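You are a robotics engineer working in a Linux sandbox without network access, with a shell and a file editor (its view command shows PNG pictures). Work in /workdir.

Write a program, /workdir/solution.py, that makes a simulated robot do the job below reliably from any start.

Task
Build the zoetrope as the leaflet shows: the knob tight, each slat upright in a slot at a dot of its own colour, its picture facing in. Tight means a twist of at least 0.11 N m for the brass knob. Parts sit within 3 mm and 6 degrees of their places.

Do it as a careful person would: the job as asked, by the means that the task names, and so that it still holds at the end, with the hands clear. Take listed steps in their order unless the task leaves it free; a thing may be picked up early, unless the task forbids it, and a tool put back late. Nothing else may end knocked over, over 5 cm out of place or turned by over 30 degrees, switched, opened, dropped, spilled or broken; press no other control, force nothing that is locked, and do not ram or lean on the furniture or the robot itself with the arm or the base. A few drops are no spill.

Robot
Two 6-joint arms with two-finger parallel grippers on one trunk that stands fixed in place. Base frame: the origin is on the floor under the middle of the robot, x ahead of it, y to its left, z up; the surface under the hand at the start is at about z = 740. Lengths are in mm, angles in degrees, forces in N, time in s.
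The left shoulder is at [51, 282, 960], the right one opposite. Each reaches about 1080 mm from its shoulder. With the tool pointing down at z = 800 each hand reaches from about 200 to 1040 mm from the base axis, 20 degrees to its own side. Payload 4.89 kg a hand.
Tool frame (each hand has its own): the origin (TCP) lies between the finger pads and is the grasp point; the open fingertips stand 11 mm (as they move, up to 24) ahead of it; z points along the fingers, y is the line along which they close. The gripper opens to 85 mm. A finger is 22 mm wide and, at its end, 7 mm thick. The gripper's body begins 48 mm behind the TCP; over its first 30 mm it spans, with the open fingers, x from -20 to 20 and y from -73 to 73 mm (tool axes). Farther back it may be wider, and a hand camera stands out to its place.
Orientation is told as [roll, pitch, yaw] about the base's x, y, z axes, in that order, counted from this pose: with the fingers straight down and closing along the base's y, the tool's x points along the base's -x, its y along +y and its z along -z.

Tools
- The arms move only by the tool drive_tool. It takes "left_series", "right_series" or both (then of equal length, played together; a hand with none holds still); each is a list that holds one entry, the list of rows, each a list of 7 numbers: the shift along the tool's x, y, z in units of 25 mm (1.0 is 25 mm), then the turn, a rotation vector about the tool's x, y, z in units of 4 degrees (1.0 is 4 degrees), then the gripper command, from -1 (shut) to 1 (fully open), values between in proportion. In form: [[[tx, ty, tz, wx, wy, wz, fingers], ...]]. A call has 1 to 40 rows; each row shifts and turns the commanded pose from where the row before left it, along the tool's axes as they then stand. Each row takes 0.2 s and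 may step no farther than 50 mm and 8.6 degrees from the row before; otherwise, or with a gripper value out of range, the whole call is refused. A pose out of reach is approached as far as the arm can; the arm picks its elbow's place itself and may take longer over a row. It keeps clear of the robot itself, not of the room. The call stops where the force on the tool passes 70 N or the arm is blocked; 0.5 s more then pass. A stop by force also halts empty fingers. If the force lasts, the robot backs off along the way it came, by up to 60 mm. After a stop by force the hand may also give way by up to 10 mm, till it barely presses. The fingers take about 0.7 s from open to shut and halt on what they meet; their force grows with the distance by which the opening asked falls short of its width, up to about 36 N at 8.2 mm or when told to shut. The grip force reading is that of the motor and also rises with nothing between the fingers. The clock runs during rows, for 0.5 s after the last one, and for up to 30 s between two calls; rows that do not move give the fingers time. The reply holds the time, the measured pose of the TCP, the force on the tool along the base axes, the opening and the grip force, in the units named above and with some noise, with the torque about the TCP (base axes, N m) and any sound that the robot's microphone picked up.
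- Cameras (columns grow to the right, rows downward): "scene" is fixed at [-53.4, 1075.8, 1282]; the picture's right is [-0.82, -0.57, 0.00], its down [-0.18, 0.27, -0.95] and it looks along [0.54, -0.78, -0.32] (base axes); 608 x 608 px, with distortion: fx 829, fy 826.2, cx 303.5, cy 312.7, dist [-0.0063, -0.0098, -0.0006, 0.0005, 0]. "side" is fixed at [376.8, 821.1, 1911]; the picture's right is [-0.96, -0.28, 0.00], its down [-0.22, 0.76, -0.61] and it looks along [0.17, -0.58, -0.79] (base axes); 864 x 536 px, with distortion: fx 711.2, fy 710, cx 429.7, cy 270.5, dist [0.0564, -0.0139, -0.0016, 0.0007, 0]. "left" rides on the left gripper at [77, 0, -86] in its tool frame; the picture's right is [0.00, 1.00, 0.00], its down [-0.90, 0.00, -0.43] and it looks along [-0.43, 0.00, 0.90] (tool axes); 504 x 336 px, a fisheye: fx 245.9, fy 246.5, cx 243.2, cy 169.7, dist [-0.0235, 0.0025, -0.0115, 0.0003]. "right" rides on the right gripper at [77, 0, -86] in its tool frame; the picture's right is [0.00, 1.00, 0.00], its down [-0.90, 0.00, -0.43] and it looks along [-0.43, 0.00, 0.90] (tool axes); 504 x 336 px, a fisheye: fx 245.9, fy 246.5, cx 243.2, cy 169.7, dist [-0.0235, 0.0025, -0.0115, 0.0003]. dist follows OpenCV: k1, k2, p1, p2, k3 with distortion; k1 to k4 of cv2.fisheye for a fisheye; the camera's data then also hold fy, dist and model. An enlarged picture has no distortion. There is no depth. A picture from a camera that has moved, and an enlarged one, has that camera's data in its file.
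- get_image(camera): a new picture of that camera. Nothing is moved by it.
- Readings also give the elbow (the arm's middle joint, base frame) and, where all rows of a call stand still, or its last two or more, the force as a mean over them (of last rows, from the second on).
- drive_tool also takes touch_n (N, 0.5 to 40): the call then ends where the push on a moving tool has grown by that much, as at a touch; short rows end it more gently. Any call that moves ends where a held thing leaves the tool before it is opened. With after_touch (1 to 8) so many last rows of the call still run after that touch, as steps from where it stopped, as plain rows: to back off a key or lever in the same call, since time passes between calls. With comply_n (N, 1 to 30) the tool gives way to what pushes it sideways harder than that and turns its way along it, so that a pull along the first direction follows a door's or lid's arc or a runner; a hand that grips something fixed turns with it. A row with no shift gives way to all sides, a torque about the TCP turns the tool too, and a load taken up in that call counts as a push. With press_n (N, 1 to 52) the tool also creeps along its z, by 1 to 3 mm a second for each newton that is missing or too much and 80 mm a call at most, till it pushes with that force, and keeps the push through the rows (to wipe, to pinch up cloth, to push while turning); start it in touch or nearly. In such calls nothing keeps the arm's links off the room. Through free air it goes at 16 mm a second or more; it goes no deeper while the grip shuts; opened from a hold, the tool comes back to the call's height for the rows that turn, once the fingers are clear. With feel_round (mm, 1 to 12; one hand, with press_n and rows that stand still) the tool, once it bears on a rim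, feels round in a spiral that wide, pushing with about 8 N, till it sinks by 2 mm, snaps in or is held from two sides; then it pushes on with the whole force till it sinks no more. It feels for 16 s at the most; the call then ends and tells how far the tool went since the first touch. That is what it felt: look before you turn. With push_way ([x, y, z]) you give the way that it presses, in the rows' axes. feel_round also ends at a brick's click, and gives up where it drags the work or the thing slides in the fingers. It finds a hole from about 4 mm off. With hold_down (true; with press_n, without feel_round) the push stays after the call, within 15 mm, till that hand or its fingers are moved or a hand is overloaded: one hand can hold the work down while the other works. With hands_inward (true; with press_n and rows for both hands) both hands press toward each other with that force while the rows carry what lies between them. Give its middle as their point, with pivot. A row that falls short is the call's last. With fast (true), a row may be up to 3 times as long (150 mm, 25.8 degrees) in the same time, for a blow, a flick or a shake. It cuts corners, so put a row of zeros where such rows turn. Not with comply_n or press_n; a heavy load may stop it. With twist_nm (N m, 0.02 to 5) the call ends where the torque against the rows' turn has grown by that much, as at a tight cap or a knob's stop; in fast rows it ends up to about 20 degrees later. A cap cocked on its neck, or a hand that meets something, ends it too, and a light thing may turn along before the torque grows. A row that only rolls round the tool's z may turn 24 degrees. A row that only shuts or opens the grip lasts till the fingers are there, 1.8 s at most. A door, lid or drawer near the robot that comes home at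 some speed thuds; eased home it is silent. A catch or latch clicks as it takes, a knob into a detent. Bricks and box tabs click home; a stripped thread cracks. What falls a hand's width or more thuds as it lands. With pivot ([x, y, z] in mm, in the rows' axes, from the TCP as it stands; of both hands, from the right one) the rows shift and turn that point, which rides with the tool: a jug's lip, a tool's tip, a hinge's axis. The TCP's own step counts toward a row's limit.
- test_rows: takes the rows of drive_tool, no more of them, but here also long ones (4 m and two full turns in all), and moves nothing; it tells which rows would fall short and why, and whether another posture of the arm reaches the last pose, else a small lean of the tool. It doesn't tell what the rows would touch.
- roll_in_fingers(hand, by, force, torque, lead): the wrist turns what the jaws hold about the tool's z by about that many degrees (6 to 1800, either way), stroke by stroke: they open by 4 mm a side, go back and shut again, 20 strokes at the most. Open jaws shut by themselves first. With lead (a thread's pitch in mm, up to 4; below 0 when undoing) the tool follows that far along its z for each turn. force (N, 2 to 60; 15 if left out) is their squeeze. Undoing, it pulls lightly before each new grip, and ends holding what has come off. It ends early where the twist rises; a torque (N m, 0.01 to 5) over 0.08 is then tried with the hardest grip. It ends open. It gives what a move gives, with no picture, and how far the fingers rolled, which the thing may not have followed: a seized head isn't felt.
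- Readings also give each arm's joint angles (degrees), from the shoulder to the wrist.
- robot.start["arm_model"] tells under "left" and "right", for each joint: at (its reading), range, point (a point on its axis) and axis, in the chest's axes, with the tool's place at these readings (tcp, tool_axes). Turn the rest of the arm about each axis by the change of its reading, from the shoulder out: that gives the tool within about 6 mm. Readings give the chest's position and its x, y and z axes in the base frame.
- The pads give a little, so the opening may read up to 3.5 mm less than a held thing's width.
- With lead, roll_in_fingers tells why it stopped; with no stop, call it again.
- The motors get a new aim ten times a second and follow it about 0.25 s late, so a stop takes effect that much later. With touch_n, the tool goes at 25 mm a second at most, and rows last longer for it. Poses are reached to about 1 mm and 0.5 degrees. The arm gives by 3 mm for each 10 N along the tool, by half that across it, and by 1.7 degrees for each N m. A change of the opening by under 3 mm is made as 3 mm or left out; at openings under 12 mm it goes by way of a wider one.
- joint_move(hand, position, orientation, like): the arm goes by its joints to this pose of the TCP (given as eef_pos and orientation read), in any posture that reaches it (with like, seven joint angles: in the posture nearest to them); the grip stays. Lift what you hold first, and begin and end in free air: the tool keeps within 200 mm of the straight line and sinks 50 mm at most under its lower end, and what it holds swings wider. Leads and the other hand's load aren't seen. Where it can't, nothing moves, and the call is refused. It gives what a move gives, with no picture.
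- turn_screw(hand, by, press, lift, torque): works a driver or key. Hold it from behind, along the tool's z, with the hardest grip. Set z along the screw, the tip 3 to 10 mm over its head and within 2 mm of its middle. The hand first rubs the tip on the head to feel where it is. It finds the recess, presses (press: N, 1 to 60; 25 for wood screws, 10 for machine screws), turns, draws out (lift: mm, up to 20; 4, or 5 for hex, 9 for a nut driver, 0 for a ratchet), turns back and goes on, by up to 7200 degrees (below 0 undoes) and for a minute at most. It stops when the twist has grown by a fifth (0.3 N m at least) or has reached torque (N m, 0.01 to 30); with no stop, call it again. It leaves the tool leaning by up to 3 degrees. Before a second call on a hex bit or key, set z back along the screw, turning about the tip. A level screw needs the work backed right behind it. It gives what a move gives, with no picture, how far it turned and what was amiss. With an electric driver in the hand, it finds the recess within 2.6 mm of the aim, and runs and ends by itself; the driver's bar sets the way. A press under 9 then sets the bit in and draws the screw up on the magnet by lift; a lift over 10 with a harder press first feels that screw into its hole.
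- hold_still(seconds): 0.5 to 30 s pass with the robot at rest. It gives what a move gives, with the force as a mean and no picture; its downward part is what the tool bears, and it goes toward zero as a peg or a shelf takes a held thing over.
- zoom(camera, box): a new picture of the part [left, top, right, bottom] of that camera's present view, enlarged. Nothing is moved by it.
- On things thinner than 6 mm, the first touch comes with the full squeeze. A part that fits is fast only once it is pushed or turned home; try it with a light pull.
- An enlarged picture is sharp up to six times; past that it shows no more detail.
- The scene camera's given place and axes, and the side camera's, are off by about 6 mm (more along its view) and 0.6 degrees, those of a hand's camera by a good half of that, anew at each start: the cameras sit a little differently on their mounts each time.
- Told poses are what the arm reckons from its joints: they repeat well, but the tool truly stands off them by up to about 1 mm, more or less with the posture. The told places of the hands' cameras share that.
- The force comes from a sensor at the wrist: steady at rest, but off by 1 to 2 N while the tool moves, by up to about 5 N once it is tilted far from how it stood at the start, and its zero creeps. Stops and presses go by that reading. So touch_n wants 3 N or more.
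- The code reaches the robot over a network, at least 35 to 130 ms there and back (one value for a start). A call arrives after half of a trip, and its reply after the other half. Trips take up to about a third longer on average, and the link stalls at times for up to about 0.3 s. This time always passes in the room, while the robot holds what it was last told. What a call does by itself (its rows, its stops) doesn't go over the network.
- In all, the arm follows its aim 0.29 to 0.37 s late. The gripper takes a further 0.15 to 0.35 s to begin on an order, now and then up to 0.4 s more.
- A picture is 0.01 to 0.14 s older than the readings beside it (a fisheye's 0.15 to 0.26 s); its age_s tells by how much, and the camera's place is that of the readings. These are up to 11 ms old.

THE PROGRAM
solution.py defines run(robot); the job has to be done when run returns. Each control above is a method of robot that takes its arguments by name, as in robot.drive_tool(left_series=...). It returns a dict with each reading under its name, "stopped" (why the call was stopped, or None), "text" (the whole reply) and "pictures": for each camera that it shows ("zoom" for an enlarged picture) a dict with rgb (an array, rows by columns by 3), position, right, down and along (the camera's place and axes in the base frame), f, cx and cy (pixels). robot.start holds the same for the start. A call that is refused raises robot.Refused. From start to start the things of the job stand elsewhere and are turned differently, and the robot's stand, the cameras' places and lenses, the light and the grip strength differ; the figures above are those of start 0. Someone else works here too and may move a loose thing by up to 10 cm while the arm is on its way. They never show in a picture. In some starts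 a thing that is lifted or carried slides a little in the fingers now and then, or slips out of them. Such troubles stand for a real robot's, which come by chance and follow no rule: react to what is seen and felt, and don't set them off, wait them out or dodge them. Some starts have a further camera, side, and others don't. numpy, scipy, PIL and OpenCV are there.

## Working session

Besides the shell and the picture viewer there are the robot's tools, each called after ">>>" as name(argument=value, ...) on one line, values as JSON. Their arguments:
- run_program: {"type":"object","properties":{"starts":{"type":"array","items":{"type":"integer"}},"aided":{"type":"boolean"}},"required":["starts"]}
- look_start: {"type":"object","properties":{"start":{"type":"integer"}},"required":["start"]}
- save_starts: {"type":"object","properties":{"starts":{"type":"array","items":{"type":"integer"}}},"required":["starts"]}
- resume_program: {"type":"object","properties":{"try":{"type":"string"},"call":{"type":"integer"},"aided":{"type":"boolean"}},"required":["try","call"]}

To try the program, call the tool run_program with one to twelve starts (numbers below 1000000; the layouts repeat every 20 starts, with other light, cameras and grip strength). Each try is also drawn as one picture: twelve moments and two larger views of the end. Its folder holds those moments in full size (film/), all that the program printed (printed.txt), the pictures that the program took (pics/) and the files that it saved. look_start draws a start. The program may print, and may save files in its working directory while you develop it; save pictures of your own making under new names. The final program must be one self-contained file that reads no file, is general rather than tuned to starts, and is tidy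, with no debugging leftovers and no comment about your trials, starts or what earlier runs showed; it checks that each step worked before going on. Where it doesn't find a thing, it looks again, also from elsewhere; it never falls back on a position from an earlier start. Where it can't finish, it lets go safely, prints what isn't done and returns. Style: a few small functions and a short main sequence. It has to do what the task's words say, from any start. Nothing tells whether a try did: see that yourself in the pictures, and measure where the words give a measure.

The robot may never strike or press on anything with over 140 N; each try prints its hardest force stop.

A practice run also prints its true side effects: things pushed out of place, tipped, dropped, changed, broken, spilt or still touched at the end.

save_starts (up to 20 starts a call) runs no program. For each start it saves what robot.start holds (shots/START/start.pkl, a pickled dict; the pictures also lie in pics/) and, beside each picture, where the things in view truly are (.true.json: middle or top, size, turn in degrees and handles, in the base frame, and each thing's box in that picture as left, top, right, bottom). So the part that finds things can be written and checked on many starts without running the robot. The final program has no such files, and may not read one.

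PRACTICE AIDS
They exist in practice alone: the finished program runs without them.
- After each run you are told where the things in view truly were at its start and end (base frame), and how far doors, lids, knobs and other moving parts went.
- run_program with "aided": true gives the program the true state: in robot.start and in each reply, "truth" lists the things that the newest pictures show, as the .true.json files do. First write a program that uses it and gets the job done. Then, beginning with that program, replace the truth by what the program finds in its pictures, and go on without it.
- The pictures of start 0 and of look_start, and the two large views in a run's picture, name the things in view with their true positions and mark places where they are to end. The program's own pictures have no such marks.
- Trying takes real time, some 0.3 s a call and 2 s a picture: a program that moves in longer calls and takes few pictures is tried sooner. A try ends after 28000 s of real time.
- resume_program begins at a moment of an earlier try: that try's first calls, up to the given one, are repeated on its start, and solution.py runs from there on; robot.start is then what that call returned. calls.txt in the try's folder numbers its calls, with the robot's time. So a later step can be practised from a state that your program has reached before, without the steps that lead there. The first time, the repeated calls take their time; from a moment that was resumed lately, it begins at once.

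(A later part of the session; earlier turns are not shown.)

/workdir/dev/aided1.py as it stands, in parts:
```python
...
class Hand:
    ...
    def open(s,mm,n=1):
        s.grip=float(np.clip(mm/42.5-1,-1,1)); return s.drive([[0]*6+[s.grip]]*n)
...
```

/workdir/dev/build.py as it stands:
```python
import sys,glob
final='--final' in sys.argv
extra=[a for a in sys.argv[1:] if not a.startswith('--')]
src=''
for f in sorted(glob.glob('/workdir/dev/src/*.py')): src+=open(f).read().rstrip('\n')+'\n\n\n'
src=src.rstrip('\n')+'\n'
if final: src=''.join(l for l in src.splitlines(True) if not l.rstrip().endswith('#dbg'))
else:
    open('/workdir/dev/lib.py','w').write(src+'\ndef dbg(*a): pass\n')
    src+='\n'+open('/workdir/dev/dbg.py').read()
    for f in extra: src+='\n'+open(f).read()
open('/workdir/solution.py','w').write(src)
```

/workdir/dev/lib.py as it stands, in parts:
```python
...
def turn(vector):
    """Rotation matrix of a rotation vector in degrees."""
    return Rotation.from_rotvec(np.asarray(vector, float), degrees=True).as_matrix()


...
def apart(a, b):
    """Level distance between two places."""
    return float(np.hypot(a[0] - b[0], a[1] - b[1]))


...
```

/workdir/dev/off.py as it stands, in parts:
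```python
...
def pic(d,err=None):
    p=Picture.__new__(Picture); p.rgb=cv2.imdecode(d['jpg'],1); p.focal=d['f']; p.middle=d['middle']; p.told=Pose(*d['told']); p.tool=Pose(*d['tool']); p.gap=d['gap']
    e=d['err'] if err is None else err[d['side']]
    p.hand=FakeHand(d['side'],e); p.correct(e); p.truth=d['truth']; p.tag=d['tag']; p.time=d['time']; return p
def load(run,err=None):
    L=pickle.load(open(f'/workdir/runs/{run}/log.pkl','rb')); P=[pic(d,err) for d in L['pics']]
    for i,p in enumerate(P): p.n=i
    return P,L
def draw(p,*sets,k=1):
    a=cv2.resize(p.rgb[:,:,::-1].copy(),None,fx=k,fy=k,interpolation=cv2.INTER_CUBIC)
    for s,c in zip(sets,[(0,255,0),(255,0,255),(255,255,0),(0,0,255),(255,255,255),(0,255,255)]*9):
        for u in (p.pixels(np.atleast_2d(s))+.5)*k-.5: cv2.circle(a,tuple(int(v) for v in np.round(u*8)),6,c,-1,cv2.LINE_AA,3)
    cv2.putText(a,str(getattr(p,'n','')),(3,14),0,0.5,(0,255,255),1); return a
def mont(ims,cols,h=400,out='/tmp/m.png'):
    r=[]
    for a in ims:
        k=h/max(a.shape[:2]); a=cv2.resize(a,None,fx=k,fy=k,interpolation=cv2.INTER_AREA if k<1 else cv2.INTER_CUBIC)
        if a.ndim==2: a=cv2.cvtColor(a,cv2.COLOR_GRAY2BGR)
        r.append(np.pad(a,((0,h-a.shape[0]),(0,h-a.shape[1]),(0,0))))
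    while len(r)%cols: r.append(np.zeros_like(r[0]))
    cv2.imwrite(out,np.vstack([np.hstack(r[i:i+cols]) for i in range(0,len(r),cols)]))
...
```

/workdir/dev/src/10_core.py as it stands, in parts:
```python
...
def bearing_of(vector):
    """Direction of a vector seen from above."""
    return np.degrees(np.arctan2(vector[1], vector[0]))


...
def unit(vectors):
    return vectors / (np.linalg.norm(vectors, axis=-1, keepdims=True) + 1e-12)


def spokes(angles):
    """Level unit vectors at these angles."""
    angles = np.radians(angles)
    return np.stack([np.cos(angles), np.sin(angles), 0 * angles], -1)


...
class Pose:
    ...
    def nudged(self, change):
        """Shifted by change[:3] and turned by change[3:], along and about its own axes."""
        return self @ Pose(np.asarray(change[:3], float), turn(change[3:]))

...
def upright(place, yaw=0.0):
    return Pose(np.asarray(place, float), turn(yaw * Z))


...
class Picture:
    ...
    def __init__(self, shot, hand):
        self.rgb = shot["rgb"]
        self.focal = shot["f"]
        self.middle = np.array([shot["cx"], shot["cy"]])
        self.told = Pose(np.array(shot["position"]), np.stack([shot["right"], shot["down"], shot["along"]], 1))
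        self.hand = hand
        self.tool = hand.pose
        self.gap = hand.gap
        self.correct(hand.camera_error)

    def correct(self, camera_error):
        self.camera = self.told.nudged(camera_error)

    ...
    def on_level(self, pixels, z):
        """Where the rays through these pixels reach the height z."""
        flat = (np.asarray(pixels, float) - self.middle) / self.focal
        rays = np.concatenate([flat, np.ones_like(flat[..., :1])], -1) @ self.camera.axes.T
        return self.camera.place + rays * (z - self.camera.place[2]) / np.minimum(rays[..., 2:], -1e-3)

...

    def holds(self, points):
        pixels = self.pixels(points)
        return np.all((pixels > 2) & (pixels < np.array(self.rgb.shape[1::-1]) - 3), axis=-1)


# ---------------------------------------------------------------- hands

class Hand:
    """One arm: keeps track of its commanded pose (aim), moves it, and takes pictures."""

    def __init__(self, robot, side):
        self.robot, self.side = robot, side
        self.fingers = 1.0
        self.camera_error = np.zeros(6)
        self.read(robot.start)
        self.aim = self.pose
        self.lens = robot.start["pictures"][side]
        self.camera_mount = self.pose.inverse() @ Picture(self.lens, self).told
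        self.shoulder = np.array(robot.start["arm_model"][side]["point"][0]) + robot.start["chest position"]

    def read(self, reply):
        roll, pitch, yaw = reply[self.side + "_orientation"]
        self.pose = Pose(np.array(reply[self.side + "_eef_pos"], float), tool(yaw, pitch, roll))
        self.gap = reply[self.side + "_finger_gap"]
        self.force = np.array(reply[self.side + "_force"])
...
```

View /tmp/m.png

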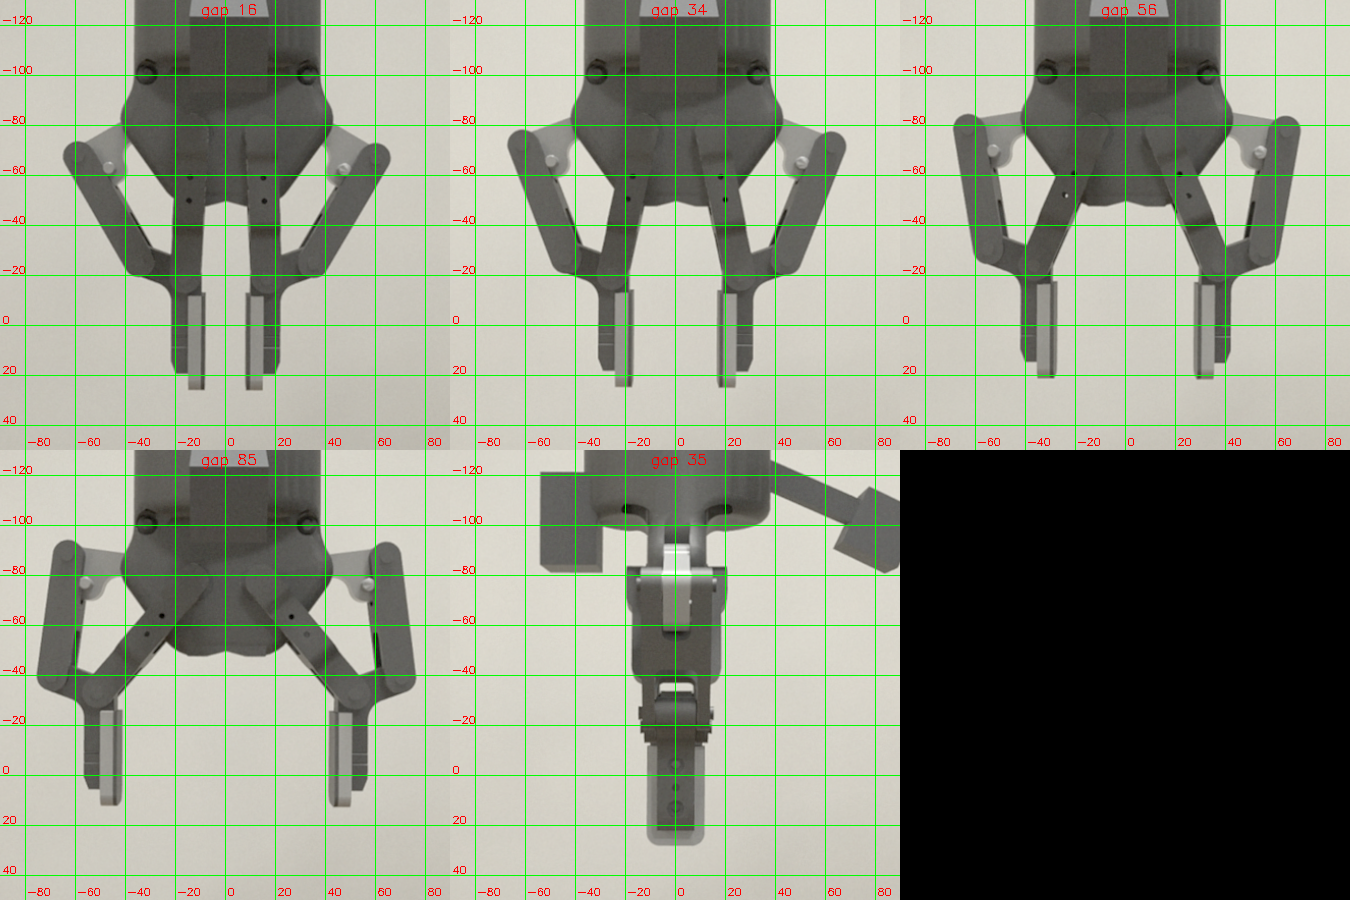

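```bash
cd /workdir
cat > dev/src/20_parts.py <<'E'
# ---------------------------------------------------------------- the parts and what they look like

SLAT_COLOURS = {"red": (200, 45, 45), "orange": (235, 125, 35), "yellow": (225, 195, 40),
                "green": (50, 150, 70), "blue": (40, 95, 200), "purple": (125, 65, 180)}
MAT_COLOUR, BRASS_COLOUR, STEEL_COLOUR = (150, 125, 100), (170, 125, 40), (130, 130, 130)


def shares(rgb):
    """A colour without its brightness."""
    rgb = np.asarray(rgb, np.float32) + 4
    return rgb / rgb.sum(-1, keepdims=True)


def tint(colour):
    """A measure that is 0 on the mat and 1 on this colour, in light and shade alike."""
    way = shares(colour) - shares(MAT_COLOUR)
    return lambda rgb: shares(rgb) @ way / (way @ way)


def light(rgb):
    return np.sqrt(rgb.max(-1) / rgb.mean()) * 3


def dark(rgb):
    return -light(rgb)


def white(rgb):
    return np.sqrt(rgb.min(-1) / rgb.mean()) * 3


def hollow(rgb):
    return -white(rgb)


def reddish(rgb):
    return shares(rgb) @ np.float32([12, -24, 12])


def turned_shape(*profile, at=(0, 0, 0)):
    """Points on circles, each given as (radius, height)."""
    return np.concatenate([radius * spokes(np.arange(0, 360, 5.0)) + z * Z + at for radius, z in profile])


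def block(xs, ys, zs):
    return np.array(list(itertools.product(xs, ys, zs)), float)


@dataclass(eq=False)
class Kind:
    """A kind of part. Its frame has the origin under its middle and z upward."""
    name: str
    patches: list            # (points, measure): the measure is higher inside the points' outline than round it
    width: float
    height: float
    stands: float = 0.0      # height of its foot over the mat at the start
    yaws: tuple = (0.0,)     # turns worth trying when it is looked for

    def middle(self, pose):
        return pose([0, 0, self.height / 2])


brassy, steely = tint(BRASS_COLOUR), tint(STEEL_COLOUR)
DOT_RING, DOT_Z, SLOT_RING, SLOT_FLOOR, SLOT_MOUTH, DISC_RADIUS = 62.0, 4.3, 78.0, 5.0, 16.0, 91.0
DOTS = DOT_RING * spokes(np.arange(12) * 30.0) + DOT_Z * Z
SPINDLE_TOP, SPINDLE_SHOULDER, BOSS_TOP = 104.0, 90.0, 26.0

BASE = Kind("base", [(block([-65, 65], [-65, 65], [10, 18]), reddish)], 130, 18, yaws=tuple(range(0, 90, 3)))
SPINDLE = Kind("spindle", [(turned_shape((3.1, 0)), white)], 10, 0, stands=SPINDLE_TOP)
COLLAR = Kind("collar", [(turned_shape((10, 0.6), (10, 17.4)), brassy)], 20, 18)
BEARING = Kind("bearing", [(turned_shape((12, 9)), dark), (turned_shape((7.58, 9)), light)], 30, 9, stands=7)
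WASHER = Kind("washer", [(turned_shape((12, 0.5), (12, 8.5)), white), (turned_shape((5.3, 9)), hollow)], 24, 9, stands=7)
KNOB = Kind("knob", [(turned_shape((14.7, 4.3), (14.7, 12.5), (12.5, 16), (9, 18.8), (4, 20.6)), brassy)], 29, 21)
DISC = Kind("disc", [(turned_shape((8, 0), at=dot), light) for dot in DOTS], 43, 30, stands=8, yaws=tuple(range(0, 30, 2)))
SLAT = Kind("slat", [(block([1.6], [-14, 14], [17, 65.5]), white)], 3, 78, yaws=tuple(range(0, 360, 15)))
E
cat > dev/src/30_edges.py <<'E'
# ---------------------------------------------------------------- fitting a part's outlines to pictures

def outline(picture, pose, points, count):
    """Points (in the part's frame) spread along the outline of a convex patch, with its outward normals in pixels."""
    pixels = picture.pixels(pose(points))
    hull = cv2.convexHull(pixels.astype(np.float32), returnPoints=False)[:, 0]
    hull = np.append(hull, hull[0])
    sides = np.diff(pixels[hull], axis=0)
    run = np.append(0, np.cumsum(np.linalg.norm(sides, axis=1)))
    along = np.interp((np.arange(count) + 0.5) / count * run[-1], run, np.arange(len(hull)))
    side = np.minimum(along.astype(int), len(sides) - 1)
    share = (along - side)[:, None]
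    return points[hull[side]] * (1 - share) + points[hull[side + 1]] * share, unit(sides[side] @ [[0, -1], [1, 0]])


def shows(picture, kind, pose):
    """A slat's panel shows only from the front."""
    return kind is not SLAT or unit(picture.camera.place - kind.middle(pose)) @ pose.axes[:, 0] > 0.15


def match(picture, kind, pose, radius):
    """Shifts the part, level and by up to radius, to where its outlines agree best: (agreement up to 1, pose)."""
    middle = kind.middle(pose)
    shrink = max(1, int(picture.scale(middle) / 1.3))
    half = int(np.ceil(radius * picture.scale(middle) / shrink))
    window = np.arange(-half, half + 1)
    count = max(40 // len(kind.patches), 8)
    score = 0.0
    for points, measure in kind.patches:
        local, normals = outline(picture, pose, points, count)
        field = picture.directions(measure, shrink)
        at = np.rint((picture.pixels(pose(local)) + 0.5) / shrink + 0.5).astype(int)
        rows = np.clip(at[:, 1, None, None] + window[:, None], 0, field.shape[0] - 1)
        columns = np.clip(at[:, 0, None, None] + window, 0, field.shape[1] - 1)
        score = score + (field[rows, columns] * (normals @ [1, -1j])[:, None, None].astype(np.complex64)).real.mean(0)
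    row, column = np.unravel_index(np.argmax(score), score.shape)
    shifted = picture.on_level(picture.pixels(middle) + window[[column, row]] * shrink, middle[2])
    return score[row, column] / len(kind.patches), Pose(pose.place + shifted - middle, pose.axes)


@dataclass
class Edges:
    """Where a picture shows the edges that belong to points of a part."""
    picture: Picture
    points: np.ndarray
    normals: np.ndarray
    pixels: np.ndarray
    clear: np.ndarray

    def misses(self, pose):
        return np.sum((self.picture.pixels(pose(self.points)) - self.pixels) * self.normals, axis=1)

    def quality(self, pose):
        """The share of the outline that has an edge where it should."""
        allowed = max(0.45 * self.picture.scale(pose.place), 1.2)
        return float(np.mean(self.clear & (np.abs(self.misses(pose)) < allowed)))


def find_edges(picture, kind, pose, reach):
    """Looks across the outlines, up to reach (mm) either way, for the steepest fall of each patch's measure."""
    scale = picture.scale(kind.middle(pose))
    steps = np.arange(-1.0, 1.01, 0.05) * max(reach * scale, 2.0)
    found = []
    for points, measure in kind.patches:
        local, normals = outline(picture, pose, points, max(160 // len(kind.patches), 24))
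        at = picture.pixels(pose(local))
        lines = at[:, None] + steps[:, None] * normals[:, None]
        slopes = map_coordinates(picture.falls(measure), [lines[..., 1], lines[..., 0]], order=1)
        fall = (slopes * (normals @ [1, -1j])[:, None]).real
        peak = np.maximum(fall - 0.7 * fall.max(1, keepdims=True), 0)
        peak *= np.abs(steps - steps[fall.argmax(1), None]) < 3
        offset = peak @ steps / (peak.sum(1) + 1e-9)
        clear = (fall.max(1) > 0.025) & (np.abs(offset) < 0.85 * steps[-1])
        found.append((local, normals, at + offset[:, None] * normals, clear))
    return Edges(picture, *map(np.concatenate, zip(*found)))


def solve(edges, pose, freedom, camera_freedom=0.0):
    """The pose that lays the outlines on the edges. The freedoms say how far part and camera may be off."""
    spread = np.concatenate([freedom, camera_freedom * np.array([3, 3, 3, 0.35, 0.35, 0.35]), [0.5]])
    free = np.flatnonzero(spread)

    def apply(values):
        change = np.zeros(13)
        change[free] = values * spread[free]
        if camera_freedom:
            for seen in edges:
                seen.picture.correct(change[6:12])
        return pose.nudged(change[:6]), change[6:12], change[12]

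    def misses(values):
        moved, _, swell = apply(values)
        gaps = np.concatenate([(seen.misses(moved) + swell)[seen.clear] for seen in edges])
        return np.concatenate([0.6 * gaps / (1 + gaps ** 2 / 1.5) ** 0.4, values])

    return apply(least_squares(misses, np.zeros(len(free)), diff_step=1e-4, max_nfev=25).x)[:2]


def fit(pictures, kind, guess, freedom, reaches=(2.0, 1.0, 0.7)):
    """Refines a pose that is within about 2 mm: (pose, its quality in the worst picture, edges)."""
    pose = guess
    for reach in reaches:
        edges = [find_edges(picture, kind, pose, reach) for picture in pictures]
        pose = solve(edges, guess, freedom)[0]
    return pose, min(seen.quality(pose) for seen in edges), edges
E
python - <<'E'
p='/workdir/dev/src/10_core.py'; s=open(p).read()
s=s.replace('''        self.gap = hand.gap
        self.correct(hand.camera_error)
''','''        self.gap = hand.gap
        self.fields = {}
        self.correct(hand.camera_error)
''')
s=s.replace('''    def holds(self, points):
        pixels = self.pixels(points)
        return np.all((pixels > 2) & (pixels < np.array(self.rgb.shape[1::-1]) - 3), axis=-1)
''','''    def holds(self, points):
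        pixels = self.pixels(points)
        return np.all((pixels > 2) & (pixels < np.array(self.rgb.shape[1::-1]) - 3), axis=-1)

    def colours(self, points):
        pixels = np.clip(np.rint(self.pixels(points)).astype(int), 0, np.array(self.rgb.shape[1::-1]) - 1)
        return cv2.blur(self.rgb, (3, 3))[pixels[..., 1], pixels[..., 0]].astype(np.float32)

    def falls(self, measure, shrink=1):
        """How fast and which way (as complex numbers) a measure of the colour falls, per pixel."""
        if (measure, shrink) not in self.fields:
            small = cv2.resize(self.rgb.astype(np.float32), None, fx=1 / shrink, fy=1 / shrink,
                               interpolation=cv2.INTER_AREA)
            down, right = np.gradient(cv2.GaussianBlur(measure(small), (0, 0), 1.0))
            self.fields[measure, shrink] = -(right + 1j * down).astype(np.complex64)
        return self.fields[measure, shrink]

    def directions(self, measure, shrink):
        """The same with every clear edge at strength 1, and an empty border."""
        if (measure, -shrink) not in self.fields:
            falls = self.falls(measure, shrink)
            self.fields[measure, -shrink] = np.pad(falls / np.hypot(np.abs(falls), 0.06), 1)
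        return self.fields[measure, -shrink]
''')
open(p,'w').write(s)
p='/workdir/dev/off.py'; s=open(p).read()
s=s.replace("p.gap=d['gap']","p.gap=d['gap']; p.fields={}")
s+='''
def outl(p,kind,pose,n=60): return np.concatenate([pose(outline(p,pose,pts,max(n//len(kind.patches),10))[0]) for pts,_ in kind.patches])
'''
open(p,'w').write(s)
E
python dev/build.py && python - <<'E'
import sys,time; sys.path.insert(0,'dev'); from off import *
P,L=load('012_start0')
print([(p.n,p.tag.split('<')[1]) for p in P[12:66]])
def test(i,kind,place,yaws=None,free=(5,5,0.01,0,0,0)):
    p=P[i]; t=time.time()
    c=[match(p,kind,upright(place,y),12) for y in (yaws or kind.yaws) if shows(p,kind,upright(place,y))]; s,g=max(c,key=lambda v:v[0]); t1=time.time()
    pose,q,E=fit([p],kind,g,np.array(free,float)); print(i,kind.name,'score %.2f q %.2f'%(s,q),pose.place,round(bearing_of(pose.axes[:,0]),1),'t %.2f %.2f'%(t1-t,time.time()-t1),'miss',np.median(E[0].misses(pose)).round(2))
    e=E[0]; a=draw(p,outl(p,kind,pose))
    for u in e.pixels[e.clear]: cv2.circle(a,tuple(int(v) for v in np.round(u*8)),4,(0,0,255),-1,cv2.LINE_AA,3)
    return a
ims=[test(12,SPINDLE,[640,40,853]),test(13,BASE,[640,40,749],free=(5,5,.01,0,0,5)),test(14,COLLAR,[506,126,749]),test(15,COLLAR,[506,126,749]),
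test(22,BEARING,[525,250,756]),test(23,BEARING,[525,250,756]),test(30,DISC,[695,-251,757],free=(5,5,3,3,3,5)),test(46,WASHER,[525,372,756]),test(47,WASHER,[525,372,756]),
test(55,KNOB,[625,313,749]),test(56,KNOB,[625,313,749]),test(66,SLAT,[755,261,749],free=(5,5,.01,0,0,10))]
mont(ims,4,380)
E
```

```text
[(12, 'main'), (13, 'main'), (14, 'pick'), (15, 'pick'), (16, 'pick'), (17, 'pick'), (18, 'thread'), (19, 'thread'), (20, 'after'), (21, 'after'), (22, 'pick'), (23, 'pick'), (24, 'pick'), (25, 'pick'), (26, 'thread'), (27, 'thread'), (28, 'after'), (29, 'after'), (30, 'pick'), (31, 'pick'), (32, 'pick'), (33, 'pick'), (34, 'thread'), (35, 'thread'), (36, 'after'), (37, 'after'), (38, 'pick'), (39, 'pick'), (40, 'pick'), (41, 'pick'), (42, 'thread'), (43, 'thread'), (44, 'after'), (45, 'after'), (46, 'pick'), (47, 'pick'), (48, 'pick'), (49, 'pick'), (50, 'thread'), (51, 'thread'), (52, 'after'), (53, 'after'), (54, 'main'), (55, 'main'), (56, 'main'), (57, 'main'), (58, 'pick'), (59, 'pick'), (60, 'pick'), (61, 'pick'), (62, 'main'), (63, 'after'), (64, 'after'), (65, 'dots')]
12 spindle score 0.99 q 1.00 [639.59  41.24 853.  ] 0.0 t 0.01 0.04 miss 0.63
13 base score 0.73 q 0.36 [640.04  41.55 749.  ] -0.0 t 0.03 0.02 miss 1.36
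14 collar score 0.74 q 1.00 [505.44 127.24 749.  ] 0.0 t 0.00 0.03 miss -0.3
15 collar score 0.96 q 0.97 [505.45 127.06 749.  ] 0.0 t 0.00 0.03 miss -0.55
22 bearing score 1.00 q 1.00 [524.51 251.26 756.  ] 0.0 t 0.00 0.05 miss 0.57
23 bearing score 1.00 q 1.00 [524.34 251.01 756.  ] 0.0 t 0.00 0.06 miss 0.55
30 disc score 0.97 q 1.00 [ 697.59 -254.08  758.52] 7.5 t 0.07 0.03 miss -0.94
46 washer score 0.99 q 0.96 [524.6  373.17 756.  ] 0.0 t 0.00 0.06 miss 0.49
47 washer score 0.99 q 0.99 [524.18 372.94 756.  ] 0.0 t 0.00 0.06 miss 0.11
55 knob score 0.98 q 0.98 [625.76 312.97 749.  ] 0.0 t 0.00 0.03 miss -0.42
56 knob score 0.92 q 0.88 [625.48 313.1  749.  ] 0.0 t 0.00 0.04 miss 0.28
66 slat score 0.99 q 1.00 [754.69 262.2  749.  ] 179.9 t 0.01 0.04 miss 0.12
```

View /tmp/m.png

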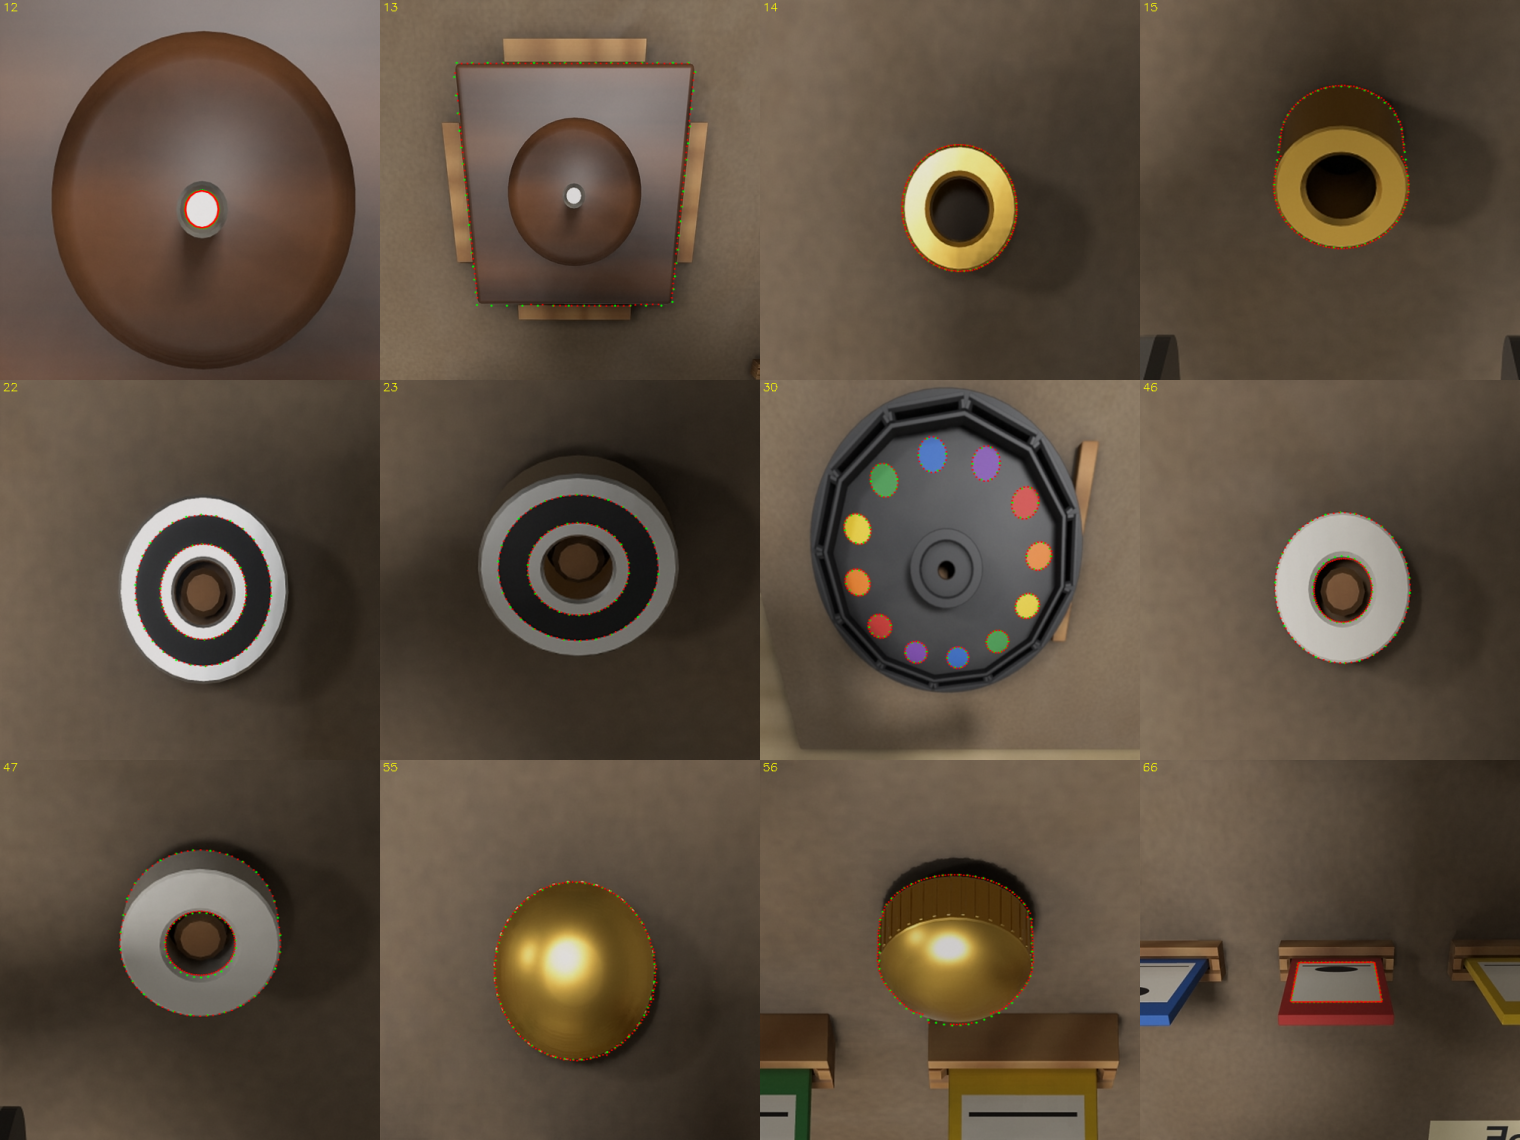

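```bash
cd /workdir && cat > /tmp/t.py <<'E'
import sys,time; sys.path.insert(0,'dev'); from off import *
def postures(kind):
    P=[Pose(kind.stands*Z,turn(y*Z)) for y in kind.yaws]
    if kind is COLLAR: P+=[Pose(10*Z-9*spokes(y),turn(y*Z)@turn(90*Y)) for y in range(0,180,30)]
    return P
def search(pictures,kind,mat=749):
    found=[]
    grid=block(np.arange(300,1050,56.),np.arange(-700,620,56.),[mat])
    for p in pictures:
        for place in grid[p.holds(grid+(kind.stands+kind.height/2)*Z)]:
            c=[match(p,kind,upright(place)@q,29) for q in postures(kind) if shows(p,kind,upright(place)@q)]
            if c: found.append(max(c,key=lambda v:v[0])+(p,))
    found.sort(key=lambda v:-v[0]); out=[]
    for f in found:
        if all(apart(f[1].place,g[1].place)>max(20,kind.width/2) for g in out): out.append(f)
        if len(out)>16: break
    return out
for run in('012_start0','010_start36','013_start23'):
    P,L=load(run); print(run)
    for kind,n in((BASE,3),(COLLAR,5),(BEARING,4),(WASHER,4),(KNOB,4),(DISC,3),(SLAT,15)):
        t=time.time(); C=search(P[:12],kind)
        print(' ',kind.name,'%.1fs'%(time.time()-t),' '.join('%.2f(%d,%d%s)'%(s,*g.place[:2],',%d'%bearing_of(g.axes[:,0]) if kind is SLAT else 'L' if g.tilt>45 else '') for s,g,p in C[:n]))
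E
python /tmp/t.py
```

```text
012_start0
  base 27.5s 0.88(637,43) 0.41(749,400) 0.38(493,-142)
  collar 6.5s 0.95(504,128) 0.94(721,-197) 0.92(688,-193) 0.90(1060,175L) 0.84(671,-321L)
  bearing 1.6s 0.99(524,252) 0.99(524,314) 0.65(566,0) 0.63(602,113)
  washer 1.6s 0.99(524,374) 0.77(693,327) 0.76(696,357) 0.75(713,-259)
  knob 0.8s 0.97(626,314) 0.83(773,400) 0.80(1057,157) 0.76(774,207)
  disc 47.1s 0.98(697,-255) 0.30(962,232) 0.29(993,297)
  slat 7.4s 0.99(755,262,180) 0.98(755,196,180) 0.96(664,394,180) 0.96(664,196,180) 0.96(755,328,180) 0.96(666,329,180) 0.96(663,262,180) 0.95(528,-182,180) 0.95(528,-115,180) 0.94(527,-248,180) 0.94(755,394,180) 0.94(528,-313,180) 0.80(667,113,-90) 0.73(820,390,180) 0.73(611,113,-90)
010_start36
  base 24.5s 0.75(743,-108) 0.47(880,532) 0.44(1032,532)
  collar 5.4s 0.95(729,-447) 0.89(505,156) 0.84(842,-401) 0.80(1022,-89L) 0.75(837,-378L)
  bearing 1.3s 0.99(625,101) 0.99(625,163) 0.63(999,47) 0.62(704,-35)
  washer 1.3s 0.99(626,222) 0.81(782,251) 0.80(781,228) 0.76(650,-246)
  knob 0.8s 0.96(685,130) 0.67(880,251) 0.65(880,37) 0.64(786,35)
  disc 45.9s 0.90(782,-408) 0.31(785,-346) 0.26(725,-385)
  slat 7.4s 0.98(630,-325,180) 0.97(857,243,180) 0.97(631,-459,180) 0.97(630,-261,180) 0.97(855,44,180) 0.97(857,177,180) 0.96(768,48,180) 0.96(631,-396,180) 0.96(855,111,180) 0.95(766,241,180) 0.94(766,176,180) 0.93(767,111,180) 0.82(810,-133,180) 0.78(810,-108,180) 0.76(500,132,180)
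013_start23
  base 25.9s 0.83(635,-110) 0.43(980,-236) 0.43(949,459)
  collar 6.4s 0.95(521,-210) 0.92(749,-442) 0.90(744,-473) 0.89(1069,-48L) 0.84(632,-423)
  bearing 1.5s 0.99(527,161) 0.99(527,98) 0.68(607,-38) 0.60(562,-142)
  washer 1.4s 0.99(527,221) 0.81(701,-458) 0.78(701,157) 0.77(701,185)
  knob 0.9s 0.97(602,105) 0.82(779,40) 0.78(779,232) 0.57(1065,-47)
  disc 49.2s 0.98(686,-448) 0.30(630,-100) 0.28(686,-389)
  slat 7.4s 0.97(760,108,180) 0.97(671,110,180) 0.97(760,240,180) 0.96(752,44,180) 0.96(671,173,180) 0.96(524,-261,180) 0.95(760,173,180) 0.95(670,240,180) 0.95(525,-327,180) 0.94(525,-460,180) 0.94(671,42,180) 0.93(523,-395,180) 0.71(671,-367,-75) 0.71(848,522,165) 0.69(1019,523,165)
```

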